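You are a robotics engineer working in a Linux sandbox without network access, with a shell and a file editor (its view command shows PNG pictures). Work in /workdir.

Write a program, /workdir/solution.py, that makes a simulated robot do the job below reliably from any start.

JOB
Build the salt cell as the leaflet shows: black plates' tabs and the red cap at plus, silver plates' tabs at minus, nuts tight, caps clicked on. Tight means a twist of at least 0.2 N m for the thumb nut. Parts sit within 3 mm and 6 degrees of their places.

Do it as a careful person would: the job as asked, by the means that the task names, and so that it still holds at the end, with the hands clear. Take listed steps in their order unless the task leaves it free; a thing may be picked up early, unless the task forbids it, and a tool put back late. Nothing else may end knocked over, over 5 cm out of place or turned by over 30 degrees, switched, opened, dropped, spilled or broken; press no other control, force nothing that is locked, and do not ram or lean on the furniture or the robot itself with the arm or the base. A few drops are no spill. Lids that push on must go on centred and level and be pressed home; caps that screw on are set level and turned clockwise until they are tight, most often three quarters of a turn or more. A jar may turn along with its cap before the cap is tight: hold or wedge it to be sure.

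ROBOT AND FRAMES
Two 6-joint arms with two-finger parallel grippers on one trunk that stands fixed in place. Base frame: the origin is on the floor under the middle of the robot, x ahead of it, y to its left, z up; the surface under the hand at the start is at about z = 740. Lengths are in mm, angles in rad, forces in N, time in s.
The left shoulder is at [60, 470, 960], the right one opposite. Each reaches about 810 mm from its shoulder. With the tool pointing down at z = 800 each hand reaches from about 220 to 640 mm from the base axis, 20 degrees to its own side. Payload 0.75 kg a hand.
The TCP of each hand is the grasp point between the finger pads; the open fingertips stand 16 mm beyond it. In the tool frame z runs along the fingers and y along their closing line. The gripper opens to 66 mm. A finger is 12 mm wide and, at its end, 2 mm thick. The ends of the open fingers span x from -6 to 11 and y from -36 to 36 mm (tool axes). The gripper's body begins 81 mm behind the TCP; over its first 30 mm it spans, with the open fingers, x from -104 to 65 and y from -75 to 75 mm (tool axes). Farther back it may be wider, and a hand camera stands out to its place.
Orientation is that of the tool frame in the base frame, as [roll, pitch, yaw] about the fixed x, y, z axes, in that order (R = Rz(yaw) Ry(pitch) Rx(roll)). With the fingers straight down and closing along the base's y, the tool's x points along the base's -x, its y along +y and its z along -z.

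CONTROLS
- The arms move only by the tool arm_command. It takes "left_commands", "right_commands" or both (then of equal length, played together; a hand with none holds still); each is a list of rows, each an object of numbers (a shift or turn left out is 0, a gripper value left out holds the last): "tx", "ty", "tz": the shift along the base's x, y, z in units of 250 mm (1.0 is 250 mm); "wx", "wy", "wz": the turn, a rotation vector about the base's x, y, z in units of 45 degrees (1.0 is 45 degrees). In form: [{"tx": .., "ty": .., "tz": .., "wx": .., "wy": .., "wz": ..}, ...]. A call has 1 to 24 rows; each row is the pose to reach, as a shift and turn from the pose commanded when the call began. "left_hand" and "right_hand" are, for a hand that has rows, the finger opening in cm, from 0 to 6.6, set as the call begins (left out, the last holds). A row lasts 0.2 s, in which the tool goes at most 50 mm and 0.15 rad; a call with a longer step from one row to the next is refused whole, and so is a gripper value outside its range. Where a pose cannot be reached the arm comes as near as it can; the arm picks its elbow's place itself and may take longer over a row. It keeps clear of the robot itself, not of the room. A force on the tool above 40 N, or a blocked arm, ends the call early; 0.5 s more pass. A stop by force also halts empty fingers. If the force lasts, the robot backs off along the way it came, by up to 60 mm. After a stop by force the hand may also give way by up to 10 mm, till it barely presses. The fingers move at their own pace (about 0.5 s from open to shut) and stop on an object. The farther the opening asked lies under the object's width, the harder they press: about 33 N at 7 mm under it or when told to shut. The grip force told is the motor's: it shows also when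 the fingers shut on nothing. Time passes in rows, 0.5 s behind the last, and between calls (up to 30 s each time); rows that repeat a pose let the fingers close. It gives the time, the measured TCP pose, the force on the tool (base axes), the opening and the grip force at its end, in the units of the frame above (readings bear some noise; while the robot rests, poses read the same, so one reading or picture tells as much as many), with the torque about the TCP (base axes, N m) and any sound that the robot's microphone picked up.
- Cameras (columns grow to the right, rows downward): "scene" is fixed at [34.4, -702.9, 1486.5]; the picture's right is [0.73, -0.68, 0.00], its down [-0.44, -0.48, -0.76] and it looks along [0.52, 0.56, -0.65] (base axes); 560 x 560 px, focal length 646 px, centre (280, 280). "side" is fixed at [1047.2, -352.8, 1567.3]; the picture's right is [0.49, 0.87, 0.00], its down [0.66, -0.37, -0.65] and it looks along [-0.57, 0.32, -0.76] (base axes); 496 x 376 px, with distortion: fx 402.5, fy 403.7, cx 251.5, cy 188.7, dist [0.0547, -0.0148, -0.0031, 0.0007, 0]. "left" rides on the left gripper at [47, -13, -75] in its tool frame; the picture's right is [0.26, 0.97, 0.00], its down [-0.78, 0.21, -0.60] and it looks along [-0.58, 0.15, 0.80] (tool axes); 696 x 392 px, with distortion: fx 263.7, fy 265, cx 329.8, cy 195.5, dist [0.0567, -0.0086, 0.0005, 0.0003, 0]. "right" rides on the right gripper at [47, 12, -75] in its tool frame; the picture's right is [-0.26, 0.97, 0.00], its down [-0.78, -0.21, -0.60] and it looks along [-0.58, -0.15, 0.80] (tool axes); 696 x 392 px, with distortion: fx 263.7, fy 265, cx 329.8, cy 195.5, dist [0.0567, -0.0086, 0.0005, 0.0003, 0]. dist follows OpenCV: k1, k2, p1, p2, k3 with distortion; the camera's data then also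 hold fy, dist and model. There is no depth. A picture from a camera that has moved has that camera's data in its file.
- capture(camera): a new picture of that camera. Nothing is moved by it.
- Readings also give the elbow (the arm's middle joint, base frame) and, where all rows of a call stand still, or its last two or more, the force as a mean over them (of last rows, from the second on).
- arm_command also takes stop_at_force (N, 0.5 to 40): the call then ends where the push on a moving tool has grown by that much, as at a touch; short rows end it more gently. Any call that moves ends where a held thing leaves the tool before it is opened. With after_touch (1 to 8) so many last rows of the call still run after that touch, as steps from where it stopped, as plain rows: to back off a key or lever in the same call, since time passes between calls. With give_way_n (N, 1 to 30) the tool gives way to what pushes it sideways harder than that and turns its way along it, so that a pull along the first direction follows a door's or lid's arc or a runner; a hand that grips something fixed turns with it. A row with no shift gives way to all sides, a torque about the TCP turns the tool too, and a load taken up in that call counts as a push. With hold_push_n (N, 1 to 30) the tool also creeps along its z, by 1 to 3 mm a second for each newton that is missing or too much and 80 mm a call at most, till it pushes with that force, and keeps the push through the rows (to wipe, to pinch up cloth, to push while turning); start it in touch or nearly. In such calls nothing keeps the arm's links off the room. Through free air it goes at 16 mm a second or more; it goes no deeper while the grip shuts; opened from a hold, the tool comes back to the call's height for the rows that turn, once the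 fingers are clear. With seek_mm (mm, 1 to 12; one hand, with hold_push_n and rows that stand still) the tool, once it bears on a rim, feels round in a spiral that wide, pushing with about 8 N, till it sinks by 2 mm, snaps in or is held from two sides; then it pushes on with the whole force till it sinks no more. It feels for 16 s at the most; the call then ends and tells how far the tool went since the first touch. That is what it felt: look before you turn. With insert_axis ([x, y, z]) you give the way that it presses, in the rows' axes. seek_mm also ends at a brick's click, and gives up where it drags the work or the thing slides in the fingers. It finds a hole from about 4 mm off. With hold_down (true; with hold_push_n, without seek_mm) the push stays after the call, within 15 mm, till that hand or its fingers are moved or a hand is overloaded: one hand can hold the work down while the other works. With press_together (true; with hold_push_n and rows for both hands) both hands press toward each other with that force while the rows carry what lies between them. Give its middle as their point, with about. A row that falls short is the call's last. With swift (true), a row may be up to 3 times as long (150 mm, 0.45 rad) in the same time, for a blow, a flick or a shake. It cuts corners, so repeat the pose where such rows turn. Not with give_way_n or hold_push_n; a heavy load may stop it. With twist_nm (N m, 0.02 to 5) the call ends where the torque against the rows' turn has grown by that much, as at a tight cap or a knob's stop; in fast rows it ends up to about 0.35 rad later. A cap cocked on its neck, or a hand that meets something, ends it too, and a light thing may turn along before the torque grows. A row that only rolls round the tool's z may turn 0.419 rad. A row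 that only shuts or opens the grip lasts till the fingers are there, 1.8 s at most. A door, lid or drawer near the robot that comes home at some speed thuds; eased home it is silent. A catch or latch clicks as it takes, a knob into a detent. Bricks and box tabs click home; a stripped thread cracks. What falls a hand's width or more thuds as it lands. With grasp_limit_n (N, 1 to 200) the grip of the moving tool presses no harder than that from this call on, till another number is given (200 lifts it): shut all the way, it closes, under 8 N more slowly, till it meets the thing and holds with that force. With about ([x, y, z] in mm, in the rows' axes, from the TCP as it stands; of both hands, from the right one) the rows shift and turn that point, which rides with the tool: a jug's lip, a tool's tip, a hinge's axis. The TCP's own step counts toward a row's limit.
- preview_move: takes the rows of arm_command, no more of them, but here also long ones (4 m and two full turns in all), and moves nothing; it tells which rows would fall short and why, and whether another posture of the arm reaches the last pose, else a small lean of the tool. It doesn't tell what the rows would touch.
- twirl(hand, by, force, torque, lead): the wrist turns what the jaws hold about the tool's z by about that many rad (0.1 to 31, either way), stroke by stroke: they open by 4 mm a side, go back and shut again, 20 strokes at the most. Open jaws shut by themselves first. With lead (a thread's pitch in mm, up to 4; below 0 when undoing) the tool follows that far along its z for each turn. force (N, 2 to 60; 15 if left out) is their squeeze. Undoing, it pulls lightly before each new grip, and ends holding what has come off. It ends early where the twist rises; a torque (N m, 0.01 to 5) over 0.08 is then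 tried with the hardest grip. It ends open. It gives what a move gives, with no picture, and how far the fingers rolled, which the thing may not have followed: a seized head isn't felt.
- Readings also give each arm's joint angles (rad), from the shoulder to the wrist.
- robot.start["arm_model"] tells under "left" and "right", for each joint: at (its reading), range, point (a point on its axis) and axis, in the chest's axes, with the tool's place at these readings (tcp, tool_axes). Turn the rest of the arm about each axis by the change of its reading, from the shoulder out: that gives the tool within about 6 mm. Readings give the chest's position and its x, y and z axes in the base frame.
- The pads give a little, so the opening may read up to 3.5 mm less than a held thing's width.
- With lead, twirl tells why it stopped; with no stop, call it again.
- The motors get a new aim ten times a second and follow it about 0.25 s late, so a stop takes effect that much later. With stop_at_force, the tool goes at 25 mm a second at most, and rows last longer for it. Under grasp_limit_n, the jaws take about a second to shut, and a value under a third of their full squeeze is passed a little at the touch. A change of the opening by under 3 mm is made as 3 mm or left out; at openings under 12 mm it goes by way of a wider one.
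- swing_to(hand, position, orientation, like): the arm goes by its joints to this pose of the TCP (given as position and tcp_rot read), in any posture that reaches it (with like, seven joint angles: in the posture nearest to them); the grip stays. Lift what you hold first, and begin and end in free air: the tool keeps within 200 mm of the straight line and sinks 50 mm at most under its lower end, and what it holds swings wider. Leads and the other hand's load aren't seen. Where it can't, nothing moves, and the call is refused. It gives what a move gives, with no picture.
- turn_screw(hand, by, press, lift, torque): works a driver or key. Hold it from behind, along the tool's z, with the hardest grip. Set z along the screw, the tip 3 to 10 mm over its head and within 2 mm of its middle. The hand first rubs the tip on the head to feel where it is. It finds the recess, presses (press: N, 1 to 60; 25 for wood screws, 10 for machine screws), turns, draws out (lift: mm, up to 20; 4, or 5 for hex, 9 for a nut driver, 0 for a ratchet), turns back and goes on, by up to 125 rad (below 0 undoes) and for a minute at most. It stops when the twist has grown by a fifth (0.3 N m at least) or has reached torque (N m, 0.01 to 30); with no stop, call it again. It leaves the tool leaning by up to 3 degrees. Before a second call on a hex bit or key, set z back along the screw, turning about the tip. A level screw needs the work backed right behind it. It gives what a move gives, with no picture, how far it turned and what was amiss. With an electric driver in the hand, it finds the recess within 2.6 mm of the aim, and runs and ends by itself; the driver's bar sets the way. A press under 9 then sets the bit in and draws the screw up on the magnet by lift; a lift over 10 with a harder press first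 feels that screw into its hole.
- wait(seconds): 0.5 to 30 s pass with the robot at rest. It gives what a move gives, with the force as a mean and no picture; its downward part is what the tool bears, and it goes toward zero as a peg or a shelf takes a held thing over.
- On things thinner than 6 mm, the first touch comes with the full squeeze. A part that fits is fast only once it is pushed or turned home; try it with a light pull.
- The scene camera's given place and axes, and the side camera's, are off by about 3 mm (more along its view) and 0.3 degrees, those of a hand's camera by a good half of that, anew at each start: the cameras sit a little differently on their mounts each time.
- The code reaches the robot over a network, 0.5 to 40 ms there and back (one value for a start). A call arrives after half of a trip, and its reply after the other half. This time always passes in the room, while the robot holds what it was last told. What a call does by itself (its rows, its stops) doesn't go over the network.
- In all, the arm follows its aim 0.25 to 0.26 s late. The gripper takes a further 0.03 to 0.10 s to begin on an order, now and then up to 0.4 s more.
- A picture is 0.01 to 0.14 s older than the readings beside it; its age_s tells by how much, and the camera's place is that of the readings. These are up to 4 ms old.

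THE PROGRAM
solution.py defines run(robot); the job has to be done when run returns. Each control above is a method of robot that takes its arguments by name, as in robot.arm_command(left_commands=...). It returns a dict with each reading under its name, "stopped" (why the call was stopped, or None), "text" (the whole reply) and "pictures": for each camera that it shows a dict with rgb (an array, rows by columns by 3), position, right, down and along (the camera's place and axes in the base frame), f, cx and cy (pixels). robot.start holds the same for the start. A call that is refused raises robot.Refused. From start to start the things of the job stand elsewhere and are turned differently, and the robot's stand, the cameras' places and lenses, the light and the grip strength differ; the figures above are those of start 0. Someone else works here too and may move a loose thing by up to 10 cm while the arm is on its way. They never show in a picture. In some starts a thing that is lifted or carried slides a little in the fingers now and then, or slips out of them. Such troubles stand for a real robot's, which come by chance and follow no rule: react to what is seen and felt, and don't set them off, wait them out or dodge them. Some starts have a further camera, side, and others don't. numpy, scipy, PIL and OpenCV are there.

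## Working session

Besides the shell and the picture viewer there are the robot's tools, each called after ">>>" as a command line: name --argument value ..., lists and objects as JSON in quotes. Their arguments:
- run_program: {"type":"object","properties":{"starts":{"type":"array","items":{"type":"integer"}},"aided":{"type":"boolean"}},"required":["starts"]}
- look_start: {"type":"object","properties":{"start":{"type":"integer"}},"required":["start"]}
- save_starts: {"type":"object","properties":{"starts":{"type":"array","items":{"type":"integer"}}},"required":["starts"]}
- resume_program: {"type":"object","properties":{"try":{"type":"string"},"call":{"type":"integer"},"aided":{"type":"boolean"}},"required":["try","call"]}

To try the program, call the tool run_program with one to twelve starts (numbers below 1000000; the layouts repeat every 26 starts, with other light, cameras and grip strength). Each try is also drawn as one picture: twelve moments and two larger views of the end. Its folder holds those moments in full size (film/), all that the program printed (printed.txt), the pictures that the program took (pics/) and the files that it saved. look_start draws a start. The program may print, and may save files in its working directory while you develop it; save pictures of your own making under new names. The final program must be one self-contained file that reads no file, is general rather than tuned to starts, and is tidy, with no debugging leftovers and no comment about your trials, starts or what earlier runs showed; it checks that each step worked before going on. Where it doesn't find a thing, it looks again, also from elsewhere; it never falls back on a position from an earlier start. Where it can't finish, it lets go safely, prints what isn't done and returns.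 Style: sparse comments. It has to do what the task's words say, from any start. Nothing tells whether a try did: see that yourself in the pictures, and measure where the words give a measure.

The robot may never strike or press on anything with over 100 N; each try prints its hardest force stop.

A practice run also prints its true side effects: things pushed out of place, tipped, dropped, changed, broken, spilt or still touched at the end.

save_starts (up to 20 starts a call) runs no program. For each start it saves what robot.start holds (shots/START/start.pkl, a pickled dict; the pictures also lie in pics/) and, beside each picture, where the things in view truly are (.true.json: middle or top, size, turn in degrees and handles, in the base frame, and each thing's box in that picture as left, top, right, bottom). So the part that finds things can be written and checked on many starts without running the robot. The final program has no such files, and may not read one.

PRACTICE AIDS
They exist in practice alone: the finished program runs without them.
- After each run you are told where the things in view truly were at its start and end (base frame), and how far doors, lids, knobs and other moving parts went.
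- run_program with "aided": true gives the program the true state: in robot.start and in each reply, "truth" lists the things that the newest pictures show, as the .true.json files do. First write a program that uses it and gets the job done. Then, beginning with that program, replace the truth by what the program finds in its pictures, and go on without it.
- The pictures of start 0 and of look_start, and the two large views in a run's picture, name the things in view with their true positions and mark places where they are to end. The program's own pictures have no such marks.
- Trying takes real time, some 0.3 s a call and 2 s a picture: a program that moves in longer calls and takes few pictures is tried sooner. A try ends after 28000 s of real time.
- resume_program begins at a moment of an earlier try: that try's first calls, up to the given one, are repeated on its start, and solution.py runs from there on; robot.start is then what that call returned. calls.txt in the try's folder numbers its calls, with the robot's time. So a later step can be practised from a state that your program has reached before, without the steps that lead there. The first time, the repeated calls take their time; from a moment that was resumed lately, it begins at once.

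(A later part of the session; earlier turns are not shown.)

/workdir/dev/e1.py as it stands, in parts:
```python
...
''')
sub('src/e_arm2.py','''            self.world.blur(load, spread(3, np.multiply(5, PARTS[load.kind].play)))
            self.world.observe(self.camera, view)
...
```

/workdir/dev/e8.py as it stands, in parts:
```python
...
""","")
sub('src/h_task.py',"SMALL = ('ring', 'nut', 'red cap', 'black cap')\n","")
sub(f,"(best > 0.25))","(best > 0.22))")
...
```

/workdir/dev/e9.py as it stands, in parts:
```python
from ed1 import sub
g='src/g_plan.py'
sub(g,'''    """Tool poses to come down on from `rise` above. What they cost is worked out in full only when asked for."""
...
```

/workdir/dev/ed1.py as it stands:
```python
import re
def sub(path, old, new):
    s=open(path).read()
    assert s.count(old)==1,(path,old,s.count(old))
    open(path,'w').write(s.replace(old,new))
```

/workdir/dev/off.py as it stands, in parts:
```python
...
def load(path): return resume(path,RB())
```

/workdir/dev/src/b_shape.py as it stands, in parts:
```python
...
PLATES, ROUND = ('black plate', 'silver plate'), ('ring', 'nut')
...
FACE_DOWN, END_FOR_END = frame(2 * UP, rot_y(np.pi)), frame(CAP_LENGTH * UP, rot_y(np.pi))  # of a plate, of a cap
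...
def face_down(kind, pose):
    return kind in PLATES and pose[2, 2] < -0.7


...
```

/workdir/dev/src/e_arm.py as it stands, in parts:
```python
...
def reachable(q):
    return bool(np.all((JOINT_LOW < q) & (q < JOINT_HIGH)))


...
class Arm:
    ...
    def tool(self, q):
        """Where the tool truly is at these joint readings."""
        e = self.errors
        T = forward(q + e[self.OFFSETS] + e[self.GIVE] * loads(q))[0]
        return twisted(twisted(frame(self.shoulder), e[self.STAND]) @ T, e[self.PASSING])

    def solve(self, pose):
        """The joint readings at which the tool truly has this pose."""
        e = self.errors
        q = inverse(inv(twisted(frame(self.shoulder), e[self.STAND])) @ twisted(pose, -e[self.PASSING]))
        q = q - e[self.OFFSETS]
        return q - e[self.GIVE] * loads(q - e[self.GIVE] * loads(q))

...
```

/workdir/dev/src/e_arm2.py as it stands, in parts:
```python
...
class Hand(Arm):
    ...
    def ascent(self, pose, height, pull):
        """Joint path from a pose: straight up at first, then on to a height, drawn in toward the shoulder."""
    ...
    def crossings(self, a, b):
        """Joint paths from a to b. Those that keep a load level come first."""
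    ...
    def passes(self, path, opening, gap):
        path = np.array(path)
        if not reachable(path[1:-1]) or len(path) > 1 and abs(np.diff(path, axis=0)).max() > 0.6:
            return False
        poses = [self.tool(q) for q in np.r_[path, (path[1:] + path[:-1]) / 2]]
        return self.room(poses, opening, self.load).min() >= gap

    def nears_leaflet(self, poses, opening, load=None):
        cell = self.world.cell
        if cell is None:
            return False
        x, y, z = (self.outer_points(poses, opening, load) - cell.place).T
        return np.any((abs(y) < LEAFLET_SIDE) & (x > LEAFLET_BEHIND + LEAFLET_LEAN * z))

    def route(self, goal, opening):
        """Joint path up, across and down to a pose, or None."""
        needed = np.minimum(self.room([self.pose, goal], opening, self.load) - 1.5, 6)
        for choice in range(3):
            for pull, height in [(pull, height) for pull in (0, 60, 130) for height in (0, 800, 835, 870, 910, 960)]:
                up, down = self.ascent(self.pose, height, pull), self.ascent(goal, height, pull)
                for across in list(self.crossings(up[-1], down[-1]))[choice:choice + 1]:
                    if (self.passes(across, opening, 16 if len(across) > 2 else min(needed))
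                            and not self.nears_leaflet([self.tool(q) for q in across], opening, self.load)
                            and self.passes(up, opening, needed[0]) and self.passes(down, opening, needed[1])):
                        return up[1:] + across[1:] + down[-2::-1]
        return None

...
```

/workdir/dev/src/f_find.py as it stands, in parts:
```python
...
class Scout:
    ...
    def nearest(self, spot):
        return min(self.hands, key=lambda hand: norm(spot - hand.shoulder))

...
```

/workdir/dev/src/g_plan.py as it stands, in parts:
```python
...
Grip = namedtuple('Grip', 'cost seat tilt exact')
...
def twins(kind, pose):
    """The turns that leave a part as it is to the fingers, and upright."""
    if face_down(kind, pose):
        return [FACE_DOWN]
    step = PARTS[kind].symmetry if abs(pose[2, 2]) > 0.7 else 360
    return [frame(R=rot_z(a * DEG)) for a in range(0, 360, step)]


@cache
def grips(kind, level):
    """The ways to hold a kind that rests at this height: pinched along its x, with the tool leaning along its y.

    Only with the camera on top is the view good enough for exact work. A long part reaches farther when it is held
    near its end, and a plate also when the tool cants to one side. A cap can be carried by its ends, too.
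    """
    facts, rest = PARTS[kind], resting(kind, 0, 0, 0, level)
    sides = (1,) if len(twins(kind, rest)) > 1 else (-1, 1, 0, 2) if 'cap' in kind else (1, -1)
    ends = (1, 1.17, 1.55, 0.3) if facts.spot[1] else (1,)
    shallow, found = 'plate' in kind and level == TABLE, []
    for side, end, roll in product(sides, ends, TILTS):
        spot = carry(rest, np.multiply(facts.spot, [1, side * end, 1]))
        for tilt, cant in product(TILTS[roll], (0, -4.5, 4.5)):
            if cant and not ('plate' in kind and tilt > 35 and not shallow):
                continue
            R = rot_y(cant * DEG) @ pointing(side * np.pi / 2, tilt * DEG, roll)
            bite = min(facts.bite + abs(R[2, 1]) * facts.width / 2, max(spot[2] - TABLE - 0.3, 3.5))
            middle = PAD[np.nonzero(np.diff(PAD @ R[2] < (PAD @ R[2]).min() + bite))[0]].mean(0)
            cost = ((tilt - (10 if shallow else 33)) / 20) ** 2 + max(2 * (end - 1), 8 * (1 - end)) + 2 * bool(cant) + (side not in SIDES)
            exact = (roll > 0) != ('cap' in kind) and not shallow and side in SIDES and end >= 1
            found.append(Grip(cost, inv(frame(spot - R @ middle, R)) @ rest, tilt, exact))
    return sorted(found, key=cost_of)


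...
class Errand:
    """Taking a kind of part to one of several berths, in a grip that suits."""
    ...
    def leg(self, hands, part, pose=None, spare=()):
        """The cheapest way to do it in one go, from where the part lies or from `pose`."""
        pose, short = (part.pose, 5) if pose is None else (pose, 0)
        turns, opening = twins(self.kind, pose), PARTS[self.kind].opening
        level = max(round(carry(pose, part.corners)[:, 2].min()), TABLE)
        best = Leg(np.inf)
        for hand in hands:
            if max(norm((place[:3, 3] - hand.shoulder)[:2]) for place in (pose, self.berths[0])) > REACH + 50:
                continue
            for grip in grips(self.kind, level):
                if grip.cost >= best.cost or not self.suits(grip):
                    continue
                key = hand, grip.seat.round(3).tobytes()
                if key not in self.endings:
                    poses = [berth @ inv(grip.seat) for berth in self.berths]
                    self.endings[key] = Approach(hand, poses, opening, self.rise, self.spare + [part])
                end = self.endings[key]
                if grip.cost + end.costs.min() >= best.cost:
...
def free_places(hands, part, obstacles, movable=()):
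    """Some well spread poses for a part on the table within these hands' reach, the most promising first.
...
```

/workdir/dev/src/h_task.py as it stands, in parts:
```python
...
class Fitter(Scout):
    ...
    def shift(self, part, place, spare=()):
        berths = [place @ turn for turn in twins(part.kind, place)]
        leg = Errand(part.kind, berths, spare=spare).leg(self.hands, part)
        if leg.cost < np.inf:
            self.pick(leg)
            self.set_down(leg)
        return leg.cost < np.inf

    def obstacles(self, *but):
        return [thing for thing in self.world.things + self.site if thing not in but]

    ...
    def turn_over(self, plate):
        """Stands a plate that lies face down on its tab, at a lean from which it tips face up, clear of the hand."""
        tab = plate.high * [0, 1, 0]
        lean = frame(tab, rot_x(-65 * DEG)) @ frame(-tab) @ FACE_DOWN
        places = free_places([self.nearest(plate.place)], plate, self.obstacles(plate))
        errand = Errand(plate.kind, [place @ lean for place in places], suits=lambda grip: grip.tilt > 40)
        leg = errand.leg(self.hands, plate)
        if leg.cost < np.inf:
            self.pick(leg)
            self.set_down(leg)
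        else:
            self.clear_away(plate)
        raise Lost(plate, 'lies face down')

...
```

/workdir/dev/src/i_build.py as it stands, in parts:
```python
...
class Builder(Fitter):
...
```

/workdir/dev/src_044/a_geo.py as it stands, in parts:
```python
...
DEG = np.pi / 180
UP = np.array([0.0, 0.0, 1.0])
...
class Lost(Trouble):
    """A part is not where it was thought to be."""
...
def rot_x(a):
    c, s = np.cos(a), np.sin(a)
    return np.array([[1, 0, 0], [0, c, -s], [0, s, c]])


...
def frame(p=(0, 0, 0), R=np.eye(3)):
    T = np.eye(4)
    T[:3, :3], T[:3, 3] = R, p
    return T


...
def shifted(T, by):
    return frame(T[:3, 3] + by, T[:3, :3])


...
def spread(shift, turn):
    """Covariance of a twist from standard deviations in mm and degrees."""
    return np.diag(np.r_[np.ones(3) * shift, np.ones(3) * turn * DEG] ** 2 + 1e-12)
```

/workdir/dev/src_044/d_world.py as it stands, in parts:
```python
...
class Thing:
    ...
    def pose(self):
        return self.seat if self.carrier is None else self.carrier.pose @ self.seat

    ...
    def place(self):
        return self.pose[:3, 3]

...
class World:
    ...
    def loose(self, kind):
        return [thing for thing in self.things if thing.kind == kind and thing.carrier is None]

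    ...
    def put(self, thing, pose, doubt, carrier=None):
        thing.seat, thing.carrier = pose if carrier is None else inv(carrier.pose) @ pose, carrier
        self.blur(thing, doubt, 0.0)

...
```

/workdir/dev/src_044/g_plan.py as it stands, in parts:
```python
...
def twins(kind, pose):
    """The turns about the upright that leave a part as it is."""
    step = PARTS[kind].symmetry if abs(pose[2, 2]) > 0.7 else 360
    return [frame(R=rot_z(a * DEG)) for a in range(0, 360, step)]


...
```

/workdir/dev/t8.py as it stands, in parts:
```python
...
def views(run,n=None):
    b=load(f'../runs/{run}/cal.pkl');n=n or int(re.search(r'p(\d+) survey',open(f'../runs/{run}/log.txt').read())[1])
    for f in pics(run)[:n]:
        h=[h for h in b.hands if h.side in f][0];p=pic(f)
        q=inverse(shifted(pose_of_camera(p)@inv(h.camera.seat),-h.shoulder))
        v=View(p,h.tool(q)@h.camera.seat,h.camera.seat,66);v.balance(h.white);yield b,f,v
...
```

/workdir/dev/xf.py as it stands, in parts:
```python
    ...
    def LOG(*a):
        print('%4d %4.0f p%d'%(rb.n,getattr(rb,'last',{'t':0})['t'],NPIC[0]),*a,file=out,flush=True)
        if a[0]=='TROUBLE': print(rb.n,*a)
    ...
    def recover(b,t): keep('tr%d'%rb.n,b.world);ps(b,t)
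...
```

>>> run_program --starts '[52,53,63,70]' --aided true

```text
start 52: the program ran to its end; ended at 373 s after 165 calls; force stops 0; side effects: none; picture: runs/045_start52/film.png
truly, at the start (base frame, mm): anode plate middle [658.0, 278.0, 755.0], turned 163.0 degrees; spacer ring middle [442.0, 304.0, 744.0], turned -94.0 degrees; spacer ring middle [468.0, -301.0, 744.0], turned 27.0 degrees; cathode plate middle [588.0, -279.0, 755.0], turned -172.0 degrees; spacer ring middle [323.0, -66.0, 744.0], turned 165.0 degrees; spacer ring middle [652.0, -59.0, 744.0], turned 40.0 degrees; anode plate middle [634.0, 201.0, 755.0], turned 163.0 degrees; spacer ring middle [562.0, 433.0, 744.0], turned 125.0 degrees; spacer ring middle [362.0, -323.0, 744.0], turned 5.0 degrees; cathode plate middle [599.0, -358.0, 755.0], turned -172.0 degrees; spacer ring middle [463.0, 146.0, 744.0], turned -97.0 degrees; spacer ring middle [359.0, -393.0, 744.0], turned 49.0 degrees; anode plate middle [611.0, 125.0, 755.0], turned 163.0 degrees; clamp bar middle [600.0, -439.0, 758.0], turned 8.0 degrees; thumb nut middle [425.0, -116.0, 747.0], turned -53.0 degrees; thumb nut middle [445.0, -197.0, 747.0], turned 143.0 degrees
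truly, at the end (base frame, mm): anode plate middle [658.0, 278.0, 755.0], turned 163.0 degrees; spacer ring middle [442.0, 304.0, 744.0], turned -94.0 degrees; spacer ring middle [468.0, -301.0, 744.0], turned 27.0 degrees; cathode plate middle [549.0, -89.0, 771.0], turned -90.0 degrees; spacer ring middle [323.0, -66.0, 744.0], turned 165.0 degrees; spacer ring middle [652.0, -59.0, 744.0], turned 40.0 degrees; anode plate middle [634.0, 201.0, 755.0], turned 163.0 degrees; spacer ring middle [562.0, 433.0, 744.0], turned 125.0 degrees; spacer ring middle [362.0, -323.0, 744.0], turned 5.0 degrees; cathode plate middle [599.0, -358.0, 755.0], turned -172.0 degrees; spacer ring middle [463.0, 146.0, 744.0], turned -97.0 degrees; spacer ring middle [359.0, -393.0, 744.0], turned 49.0 degrees; anode plate middle [550.0, -90.0, 769.0], turned -90.0 degrees; clamp bar middle [265.0, 138.0, 744.0], turned 105.0 degrees; thumb nut middle [425.0, -116.0, 747.0], turned -53.0 degrees; thumb nut middle [445.0, -197.0, 747.0], turned 143.0 degrees
40 TROUBLE inj no clear way
117 TROUBLE inj the silver plate lies face down
133 TROUBLE the silver plate lies face down
real 440 cpu 78 pics 46

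start 53: the program ran to its end; ended at 326 s after 153 calls; force stops 0; side effects: none; picture: runs/045_start53/film.png
truly, at the start (base frame, mm): anode plate middle [610.0, 369.0, 755.0], turned -150.0 degrees; spacer ring middle [467.0, 43.0, 744.0], turned -86.0 degrees; spacer ring middle [433.0, -441.0, 744.0], turned -8.0 degrees; cathode plate middle [631.0, -220.0, 755.0], turned 180.0 degrees; spacer ring middle [354.0, 89.0, 744.0], turned -83.0 degrees; spacer ring middle [383.0, -47.0, 744.0], turned 24.0 degrees; anode plate middle [650.0, 300.0, 755.0], turned -150.0 degrees; spacer ring middle [357.0, 202.0, 744.0], turned 12.0 degrees; spacer ring middle [505.0, -369.0, 744.0], turned -164.0 degrees; cathode plate middle [631.0, -300.0, 755.0], turned 180.0 degrees; spacer ring middle [487.0, 207.0, 744.0], turned -178.0 degrees; spacer ring middle [460.0, -124.0, 744.0], turned -111.0 degrees; anode plate middle [691.0, 231.0, 755.0], turned -150.0 degrees; clamp bar middle [620.0, -380.0, 758.0], turned 0.0 degrees; thumb nut middle [385.0, -1.0, 747.0], turned -56.0 degrees; thumb nut middle [435.0, -35.0, 747.0], turned 47.0 degrees
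truly, at the end (base frame, mm): anode plate middle [610.0, 369.0, 755.0], turned -150.0 degrees; spacer ring middle [467.0, 43.0, 744.0], turned -86.0 degrees; spacer ring middle [433.0, -441.0, 744.0], turned -8.0 degrees; cathode plate middle [600.0, -37.0, 771.0], turned -90.0 degrees; spacer ring middle [354.0, 89.0, 744.0], turned -83.0 degrees; spacer ring middle [383.0, -47.0, 744.0], turned 24.0 degrees; anode plate middle [650.0, 300.0, 755.0], turned -150.0 degrees; spacer ring middle [357.0, 202.0, 744.0], turned 12.0 degrees; spacer ring middle [505.0, -369.0, 744.0], turned -164.0 degrees; cathode plate middle [631.0, -300.0, 755.0], turned 180.0 degrees; spacer ring middle [487.0, 207.0, 744.0], turned -178.0 degrees; spacer ring middle [460.0, -124.0, 744.0], turned -111.0 degrees; anode plate middle [599.0, -39.0, 769.0], turned -90.0 degrees; clamp bar middle [270.0, 162.0, 744.0], turned 105.0 degrees; thumb nut middle [385.0, -1.0, 747.0], turned -56.0 degrees; thumb nut middle [435.0, -35.0, 747.0], turned 47.0 degrees
47 TROUBLE inj the black plate lies face down
62 TROUBLE the black plate lies face down
115 TROUBLE inj no clear way
real 398 cpu 75 pics 45

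start 63: the program ran to its end; ended at 457 s after 211 calls; force stops 0; side effects: none; picture: runs/045_start63/film.png
truly, at the start (base frame, mm): anode plate middle [559.0, 236.0, 755.0], turned 177.0 degrees; spacer ring middle [660.0, -203.0, 744.0], turned 85.0 degrees; spacer ring middle [416.0, 43.0, 744.0], turned 60.0 degrees; cathode plate middle [557.0, -399.0, 755.0], turned 166.0 degrees; spacer ring middle [262.0, -57.0, 744.0], turned -122.0 degrees; spacer ring middle [397.0, -175.0, 744.0], turned 123.0 degrees; anode plate middle [555.0, 156.0, 755.0], turned 177.0 degrees; spacer ring middle [371.0, 49.0, 744.0], turned -147.0 degrees; spacer ring middle [439.0, -208.0, 744.0], turned -19.0 degrees; cathode plate middle [537.0, -477.0, 755.0], turned 166.0 degrees; spacer ring middle [331.0, -127.0, 744.0], turned 60.0 degrees; spacer ring middle [400.0, -123.0, 744.0], turned -86.0 degrees; anode plate middle [551.0, 76.0, 755.0], turned 177.0 degrees; clamp bar middle [507.0, -552.0, 758.0], turned -14.0 degrees; thumb nut middle [338.0, -48.0, 747.0], turned 162.0 degrees; thumb nut middle [338.0, -210.0, 747.0], turned -15.0 degrees
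truly, at the end (base frame, mm): anode plate middle [559.0, 236.0, 755.0], turned 177.0 degrees; spacer ring middle [660.0, -203.0, 744.0], turned 85.0 degrees; spacer ring middle [416.0, 43.0, 744.0], turned 60.0 degrees; cathode plate middle [548.0, -188.0, 771.0], turned -90.0 degrees; spacer ring middle [276.0, -255.0, 744.0], turned 174.0 degrees; spacer ring middle [397.0, -175.0, 744.0], turned 123.0 degrees; anode plate middle [555.0, 156.0, 755.0], turned 177.0 degrees; spacer ring middle [371.0, 49.0, 744.0], turned -147.0 degrees; spacer ring middle [439.0, -208.0, 744.0], turned -19.0 degrees; cathode plate middle [537.0, -477.0, 755.0], turned 166.0 degrees; spacer ring middle [331.0, -127.0, 744.0], turned 60.0 degrees; spacer ring middle [400.0, -123.0, 744.0], turned -86.0 degrees; anode plate middle [549.0, -188.0, 769.0], turned -90.0 degrees; clamp bar middle [274.0, -97.0, 744.0], turned 91.0 degrees; thumb nut middle [338.0, -48.0, 747.0], turned 162.0 degrees; thumb nut middle [338.0, -210.0, 747.0], turned -15.0 degrees
75 TROUBLE inj the black plate lies face down
90 TROUBLE the black plate lies face down
161 TROUBLE inj the silver plate lies face down
176 TROUBLE the silver plate lies face down
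real 524 cpu 105 pics 66

start 70: the program ran to its end; ended at 331 s after 145 calls; force stops 0; side effects: none; picture: runs/045_start70/film.png
truly, at the start (base frame, mm): anode plate middle [645.0, 339.0, 755.0], turned 166.0 degrees; spacer ring middle [502.0, 397.0, 744.0], turned -103.0 degrees; spacer ring middle [451.0, -7.0, 744.0], turned -86.0 degrees; cathode plate middle [627.0, -292.0, 755.0], turned 177.0 degrees; spacer ring middle [413.0, 186.0, 744.0], turned -26.0 degrees; spacer ring middle [445.0, -166.0, 744.0], turned 170.0 degrees; anode plate middle [627.0, 261.0, 755.0], turned 166.0 degrees; spacer ring middle [336.0, -41.0, 744.0], turned 46.0 degrees; spacer ring middle [556.0, -539.0, 744.0], turned -66.0 degrees; cathode plate middle [622.0, -372.0, 755.0], turned 177.0 degrees; spacer ring middle [449.0, 81.0, 744.0], turned -141.0 degrees; spacer ring middle [442.0, -363.0, 744.0], turned 67.0 degrees; anode plate middle [608.0, 183.0, 755.0], turned 166.0 degrees; clamp bar middle [607.0, -451.0, 758.0], turned -3.0 degrees; thumb nut middle [445.0, -106.0, 747.0], turned 110.0 degrees; thumb nut middle [356.0, -208.0, 747.0], turned -93.0 degrees
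truly, at the end (base frame, mm): anode plate middle [645.0, 339.0, 755.0], turned 166.0 degrees; spacer ring middle [502.0, 397.0, 744.0], turned -103.0 degrees; spacer ring middle [451.0, -7.0, 744.0], turned -86.0 degrees; cathode plate middle [467.0, -503.0, 741.0], turned 91.0 degrees; spacer ring middle [413.0, 186.0, 744.0], turned -26.0 degrees; spacer ring middle [445.0, -166.0, 744.0], turned 170.0 degrees; anode plate middle [627.0, 261.0, 755.0], turned 166.0 degrees; spacer ring middle [336.0, -41.0, 744.0], turned 46.0 degrees; spacer ring middle [556.0, -539.0, 744.0], turned -66.0 degrees; cathode plate middle [550.0, -88.0, 771.0], turned -90.0 degrees; spacer ring middle [449.0, 81.0, 744.0], turned -141.0 degrees; spacer ring middle [442.0, -363.0, 744.0], turned 67.0 degrees; anode plate middle [549.0, -88.0, 769.0], turned -90.0 degrees; clamp bar middle [272.0, 161.0, 744.0], turned 90.0 degrees; thumb nut middle [445.0, -106.0, 747.0], turned 110.0 degrees; thumb nut middle [356.0, -208.0, 747.0], turned -93.0 degrees
37 TROUBLE inj no clear way
103 TROUBLE inj the silver plate lies face down
119 TROUBLE the silver plate lies face down
real 399 cpu 69 pics 41
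```

```bash
cd /workdir/dev; for s in 63 70; do echo == $s; grep -v " det \(ring\|nut\|red\|black cap\)" ../runs/045_start$s/log.txt | sed -n '/survey/,$p' | grep -v "low\| on " | cut -c1-140; done; grep -h ways ../runs/045_start5[23]/log.txt
```

```text
== 63
  62  172 p27 survey [ 553.67 -209.54  740.15] []
  62  172 p27 PICK left black plate [548.  67. 754.] -> [305.  94. 820.] cost 0.5 tilt 41 under
  65  184 p28 ways black plate [  0.   -13.05 -16.88 -11.67]
  66  187 p28 down 0.5 [-0.58  0.19  0.49]
  68  190 p28 held 49.3 [ 0.21  0.    0.65 -0.   -0.06 -0.  ]
  75  205 p30 TROUBLE inj the black plate lies face down
  77  210 p31 det black plate 0.31 0.90 [328. 122. 742.]
  77  210 p31 PICK left black plate [328. 122. 742.] -> [367. 157. 820.] cost 3.2 tilt 42 under
  79  217 p32 ways black plate [  0.   -12.59 -20.08 -11.55]
  81  220 p32 down 2.8 [0.4  0.24 2.74]
  83  223 p32 held 48.8 [ 1.81 -0.    2.3   0.    0.34  0.  ]
  90  238 p34 TROUBLE the black plate lies face down
  92  242 p35 det black plate 0.39 1.00 [326. 126. 738.]
  92  242 p35 PICK right ring [260. -61. 740.] -> [ 270. -260.  740.] cost 0.3 tilt 28 top
  97  258 p36 down 0.7 [0.99 1.78 0.67]
  99  261 p36 held 15.8 [ 0.6  -0.    0.93  0.   -0.09  0.  ]
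 105  268 p38 PICK right bar [ 498. -558.  754.] -> [ 270. -100.  740.] cost 1.3 tilt 12 top
 108  274 p39 down -0.0 [-0.9   0.29 -0.01]
 110  277 p39 held 27.1 [-1.    0.   -0.49 -0.   -0.15  0.  ]
 116  286 p41 PICK left black plate [327. 130. 739.] -> [ 271. -101.  748.] cost 1.6 tilt 12 under
 120  299 p42 ways black plate [  0.   -21.2  -29.03 -16.57]
 122  302 p42 down 2.8 [0.86 0.21 2.77]
 124  305 p42 held 49.3 [ 0.78 -0.    2.52  0.    0.16 -0.  ]
 130  315 p44 PICK right black plate [ 271. -102.  748.] -> [ 546. -208.  768.] cost 1.0 tilt 28 top
 133  324 p45 ways black plate [  0.   -13.6    0.07 -11.77]
 134  326 p45 down 1.0 [-0.86  1.14  1.03]
 136  329 p45 held 49.3 [ 0.96 -0.    1.33  0.    0.19 -0.  ]
 143  340 p48 poke 0 [-0.33 -0.29 -9.49 -0.42 -0.33 -6.82] [-0.4  -0.13 -9.52 -0.41 -0.18 -6.83] [0. 0.] 0.89
 149  347 p49 confirm black plate 100 0.91 [ 0.27  0.54 28.11]
 149  347 p49 PICK right silver plate [ 539. -405.  754.] -> [ 364. -315.  820.] cost 4.2 tilt 45 under
 151  355 p50 ways silver plate [  0.   -12.21 -21.1  -12.72]
 152  358 p50 down 0.7 [0.37 0.75 0.67]
 154  360 p50 held 49.1 [ 1.24 -0.   -0.13 -0.    0.16  0.  ]
 157  367 p51 wide silver plate 0.43 0.44 [-0.12  1.03 -0.19]
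 161  372 p52 TROUBLE inj the silver plate lies face down
 163  378 p53 det silver plate 0.63 0.98 [ 396. -344.  741.]
 163  378 p53 PICK right silver plate [ 396. -344.  741.] -> [ 377. -390.  820.] cost 3.5 tilt 41 under
 165  386 p54 ways silver plate [  0.    -8.94 -23.4  -12.54]
 167  389 p54 down 3.5 [0.24 0.23 3.22]
 169  392 p54 held 49.1 [ 2.35  0.    2.42  0.    0.27 -0.  ]
 172  399 p55 wide silver plate 0.36 0.38 [-0.22 -1.46  0.24]
 176  403 p56 TROUBLE the silver plate lies face down
 180  410 p58 det silver plate 0.59 0.90 [ 378. -337.  740.]
 180  410 p58 PICK right silver plate [ 378. -337.  740.] -> [ 271. -101.  748.] cost 0.5 tilt 12 top
 182  416 p59 ways silver plate [  0.   -15.57   0.   -15.66]
 184  419 p59 down 3.4 [-0.59 -1.03  3.27]
 186  422 p59 held 49.3 [-0.31  0.    3.35 -0.    0.06  0.  ]
 192  429 p61 PICK right silver plate [ 272. -103.  748.] -> [ 545. -208.  770.] cost 0.9 tilt 28 top
 194  431 p62 ways silver plate [  0.   -15.88   0.   -15.7 ]
 195  433 p62 down 0.1 [-1.22  0.14  0.07]
 197  436 p62 held 49.3 [ 1.46 -0.    0.64  0.    0.11 -0.  ]
 204  447 p65 poke 0 [-0.79  0.89 -9.5  -1.07  0.83 -6.44] [-0.63  0.81 -9.56 -0.83  0.75 -6.44] [0. 0.] 0.93
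 210  454 p66 confirm silver plate 98 0.96 [-0.95  0.87 30.02]
== 70
  31   99 p13 survey [551.34 -99.88 740.25] []
  31   99 p13 PICK left black plate [599. 186. 754.] -> [333. 223. 820.] cost 7.8 tilt 49 under
  34  110 p14 ways black plate [  0.   -18.97 -23.75 -16.06]
  35  112 p14 down 0.0 [-0.28  1.06  0.04]
  37  115 p14 held 49.1 [ 0.48 -0.   -0.01  0.    0.05 -0.  ]
  37  115 p14 TROUBLE inj no clear way
  44  131 p16 PICK right bar [ 607. -453.  754.] -> [270. 160. 740.] cost 5.4 tilt 22 under
  48  142 p17 down 0.2 [-0.3  -0.89  0.22]
  50  145 p17 held 27.3 [-0.08 -0.    0.1   0.    0.06 -0.  ]
  57  156 p19 PICK left black plate [409. 281. 740.] -> [270. 160. 748.] cost 0.7 tilt 12 top
  62  169 p20 ways black plate [  0.   -15.07   0.01 -13.89]
  64  172 p20 down 2.0 [ 0.61 -0.39  1.87]
  66  175 p20 held 49.1 [0.96 0.   1.96 0.   0.06 0.  ]
  72  185 p22 PICK right black plate [270. 161. 748.] -> [ 549. -101.  768.] cost 0.9 tilt 28 top
  76  194 p23 ways black plate [  0.   -15.08  -0.    -9.66]
  77  196 p23 down 1.3 [1.15 0.04 1.27]
  79  199 p23 held 49.1 [-1.73  0.    1.05  0.   -0.29  0.  ]
  85  206 p26 poke 0 [-0.39  0.49 -9.89 -0.63  0.44 -7.07] [-0.27  0.9  -9.61 -0.51  0.87 -7.59] [0. 0.] 0.98
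  91  214 p27 confirm black plate 100 0.95 [-0.67  0.25 27.91]
  91  214 p27 PICK right silver plate [ 615. -293.  754.] -> [ 470. -468.  820.] cost 4.3 tilt 49 under
  93  222 p28 ways silver plate [  0.   -10.5  -18.99 -10.7 ]
  94  224 p28 down 0.7 [ 0.26 -1.55  0.75]
  96  227 p28 held 49.1 [ 1.45  0.   -0.8  -0.    0.06  0.  ]
  99  238 p29 wide silver plate 0.36 0.36 [0.04 0.08 0.04]
 103  243 p30 TROUBLE inj the silver plate lies face down
 105  248 p31 det silver plate 0.62 1.00 [ 464. -511.  741.]
 105  248 p31 PICK right silver plate [ 464. -511.  741.] -> [ 470. -532.  820.] cost 3.5 tilt 41 under
 108  261 p32 ways silver plate [  0.    -9.46 -24.12  -8.69]
 110  265 p32 down 3.2 [ 1.1  -1.    3.15]
 112  268 p32 held 49.1 [ 1.46 -0.    2.76 -0.   -0.14  0.  ]
 115  277 p33 wide silver plate 0.25 0.26 [ 0.5  -0.73 -2.  ]
 119  282 p34 TROUBLE the silver plate lies face down
 121  287 p35 det silver plate 0.70 0.94 [ 467. -494.  740.]
 121  287 p35 PICK right silver plate [ 611. -373.  754.] -> [ 549. -101.  770.] cost 4.9 tilt 20 top
 124  298 p36 ways silver plate [  0.   -15.68   0.   -15.69]
 125  300 p36 down 1.1 [0.16 0.57 1.08]
 127  303 p36 held 49.5 [-0.65 -0.    0.98 -0.   -0.18 -0.  ]
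 134  316 p39 poke 0 [ 1.11  0.07 -5.7   1.5  -0.01 -2.29] [ 0.78  0.18 -5.57  1.03  0.07 -1.32] [0. 0.] 0.98
 137  320 p40 poke 1 [-0.9   0.76 -7.94 -0.94  0.69 -4.69] [-0.94  0.8  -8.15 -1.    0.69 -4.08] [-0.36 -0.05] 0.97
 144  328 p41 confirm silver plate 93 1.0 [ 0.07  0.7  29.82]
  37  129 p14 ways black plate [  0.   -14.24 -18.3  -11.03]
  75  209 p23 ways black plate [  0.   -15.02  -0.   -14.8 ]
  87  234 p26 ways black plate [  0.   -11.11  -0.   -13.79]
 106  265 p31 ways silver plate [  0.   -11.55 -19.51 -12.55]
 122  302 p35 ways silver plate [  0.   -11.48 -24.01 -10.49]
 137  332 p39 ways silver plate [  0.   -15.54   0.   -15.46]
 149  350 p42 ways silver plate [  0.   -15.72   0.   -15.8 ]
  37  110 p16 ways black plate [  0.   -18.68 -25.23 -16.7 ]
  51  143 p20 ways black plate [  0.   -10.39 -23.26 -12.17]
  81  202 p27 ways black plate [  0.   -13.2   -0.   -15.83]
  94  225 p30 ways black plate [  0.    -9.39  -0.01 -15.47]
 112  253 p35 ways silver plate [  0.   -15.51 -21.4  -13.84]
 124  280 p38 ways silver plate [  0.   -12.63 -24.41 -14.83]
 137  304 p41 ways silver plate [  0.   -15.71   0.   -15.79]
```

```bash
cd /workdir/dev; python - <<'E'
from ed1 import sub
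sub('src/g_plan.py','''    """The turns that leave a part as it is to the fingers, and upright."""
    if face_down(kind, pose):
        return [FACE_DOWN]
    step =''','''    """The turns about the upright that leave a part as it is."""
    step =''')
sub('src/g_plan.py','''@cache
def grips(kind, level):''','''def berths_at(kind, place):
    return [place @ turn for turn in twins(kind, place)] + [place @ FACE_DOWN] * (kind in PLATES)


@cache
def grips(kind, level, overturned=False):''')
sub('src/g_plan.py','''            found.append(Grip(cost, inv(frame(spot - R @ middle, R)) @ rest, tilt, exact))
''','''            seat = inv(frame(spot - R @ middle, R)) @ rest
            found.append(Grip(cost, seat @ FACE_DOWN if overturned else seat, tilt, exact))
''')
sub('src/g_plan.py','for grip in grips(self.kind, level):','for grip in grips(self.kind, level, face_down(self.kind, pose)):')
sub('src/h_task.py','''        berths = [place @ turn for turn in twins(part.kind, place)]
        leg = Errand(part.kind, berths, spare=spare).leg(self.hands, part)
''','''        leg = Errand(part.kind, berths_at(part.kind, place), spare=spare).leg(self.hands, part)
''')
sub('src/h_task.py','''                berths = [place @ turn for turn in twins(part.kind, place)]
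                cost += Errand(part.kind, berths, spare=spare).leg(self.hands, part).cost
''','''                cost += Errand(part.kind, berths_at(part.kind, place), spare=spare).leg(self.hands, part).cost
''')
sub('src/h_task.py','''            berths = [place @ turn for turn in twins(part.kind, place)]
            ending''','''            berths = berths_at(part.kind, place)
            ending''')
sub('src/h_task.py','''frame(-tab) @ FACE_DOWN''','''frame(-tab)''')
E
cat > p14.py <<'E'
exec(open('off.py').read())
for run in ('044_start52','044_start53','044_start70'):
    b=load(f'../runs/{run}/cal.pkl');w=b.world
    for kind in PLATES:
        plate=min(w.loose(kind),key=lambda p:abs(p.place[1]));t0=time.time();plate.seat=plate.seat@FACE_DOWN
        tab = plate.high * [0, 1, 0]
        lean = frame(tab, rot_x(-65 * DEG)) @ frame(-tab)
        places = free_places([b.nearest(plate.place)], plate, b.obstacles(plate))
        leg = Errand(plate.kind, [place @ lean for place in places],suits=lambda g:g.tilt>40).leg(b.hands, plate)
        print(run,kind,leg.cost,time.time()-t0)
        if leg.hand:
            P=plate.pose@inv(leg.seat);Q=leg.berth@inv(leg.seat);h=leg.hand
            h.q=h.solve(shifted(P,32*UP));h.pose=h.tool(h.q);w.put(plate,shifted(plate.pose,32*UP),spread(1,1),h)
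            G=shifted(Q,32*UP);r=h.route(G,49);print(r and len(r),h.q,h.solve(G))
            if not r:
                for pull in (0,60,130):
                  for height in (910,960,1010):
                    up,down=h.ascent(h.pose,height,pull),h.ascent(G,height,pull)
                    print(pull,height,h.passes(up,49,5),h.passes(down,49,5),[(h.passes(a,49,16),reachable(np.array(a)),bool(h.nears_leaflet([h.tool(q) for q in a],49,plate))) for a in h.crossings(up[-1],down[-1])])
            w.put(plate,P@leg.seat,spread(1,1))
E
python p14.py
```

```text
044_start52 black plate 9.74976325912699 2.4150655269622803
None [-0.68  0.74  1.61  1.69  0.27 -1.91] [-0.08  0.75  1.45 -1.12  1.46 -0.9 ]
0 910 True True [(np.False_, True, False), (False, False, False), (np.False_, True, False)]
0 960 True True [(np.False_, True, False), (False, False, False), (np.False_, True, False)]
0 1010 True True [(np.True_, True, False), (False, False, False), (np.True_, True, False)]
60 910 True True [(np.False_, True, False), (False, False, False), (np.False_, True, False)]
60 960 True True [(np.False_, True, False), (False, False, False), (np.False_, True, False)]
60 1010 True True [(np.True_, True, False), (False, False, False), (np.True_, True, False)]
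130 910 True True [(np.False_, True, False), (False, False, False), (np.False_, True, False)]
130 960 True True [(np.False_, True, False), (False, False, False), (np.False_, True, False)]
130 1010 True True [(np.True_, True, False), (False, False, False), (np.True_, True, False)]
044_start52 silver plate 5.523813844853728 2.824953079223633
30 [ 0.46  0.56  2.   -2.38  0.37  2.51] [-0.46  0.67  1.61  0.93  1.64  0.66]
044_start53 black plate 6.465255764838782 2.3248403072357178
23 [-0.66  1.09  0.88  1.02  0.99 -1.66] [ 0.13  0.64  1.68 -0.94  1.52 -0.76]
044_start53 silver plate 2.757406282780074 2.674642562866211
24 [ 0.58  0.72  1.65 -1.52  0.45  1.98] [0.27 0.82 1.33 0.97 1.74 0.86]
044_start70 black plate 7.2213814869477835 2.2780914306640625
None [-0.59  0.67  1.75  1.95  0.31 -2.17] [-0.23  0.62  1.72 -0.89  1.65 -0.62]
0 910 True True [(np.False_, True, False), (False, False, False), (np.False_, True, False)]
0 960 True True [(np.False_, True, False), (False, False, False), (np.False_, True, False)]
0 1010 True True [(np.True_, True, False), (False, False, False), (np.True_, True, False)]
60 910 True True [(np.False_, True, False), (False, False, False), (np.False_, True, False)]
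60 960 True True [(np.False_, True, False), (False, False, False), (np.False_, True, False)]
60 1010 True True [(np.True_, True, False), (False, False, False), (np.True_, True, False)]
130 910 True True [(np.False_, True, False), (False, False, False), (np.False_, True, False)]
130 960 True True [(np.False_, True, False), (False, False, False), (np.False_, True, False)]
130 1010 True True [(np.True_, True, False), (False, False, False), (np.True_, True, False)]
044_start70 silver plate 3.890930872558505 2.729598045349121
25 [ 0.48  0.64  1.83 -1.85  0.4   2.18] [-0.51  0.69  1.58  0.91  1.64  0.69]
```

```bash
cd /workdir/dev; python - <<'E'
from ed1 import sub
sub('src/e_arm2.py','''            for pull, height in [(pull, height) for pull in (0, 60, 130) for height in (0, 800, 835, 870, 910, 960)]:''','''            for pull, height in [*product((0, 60, 130), (0, 800, 835, 870, 910, 960)), (0, 1010)]:''')
E
cat > xq.py <<'E'
_fit2=Builder.fit;_truer=truer_way
def fit(b,kind,place):
    global truer_way
    if CUR[0] in (1,4):
        p=min(b.world.loose(kind),key=lambda p:abs(p.place[1]))
        if not face_down(kind,p.pose):
            p.seat=p.seat@FACE_DOWN;truer_way=lambda *a:None;n=len(DROPS);DROPS.extend([CUR[0]]*3)
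            try: b.turn_over(p)
            except Trouble as t:
                truer_way=_truer;LOG('TROUBLE','inj',t);del DROPS[n:]
                if not isinstance(t,Lost):
                    with suppress(Trouble): b.recover(t)
                    t=Lost(p,'inj')
                with suppress(Trouble): b.recover(t)
    _fit2(b,kind,place)
Builder.fit=fit
E
sh mk.sh xh2.py xp.py xq.py xf.py
```

```text
(no output)
```

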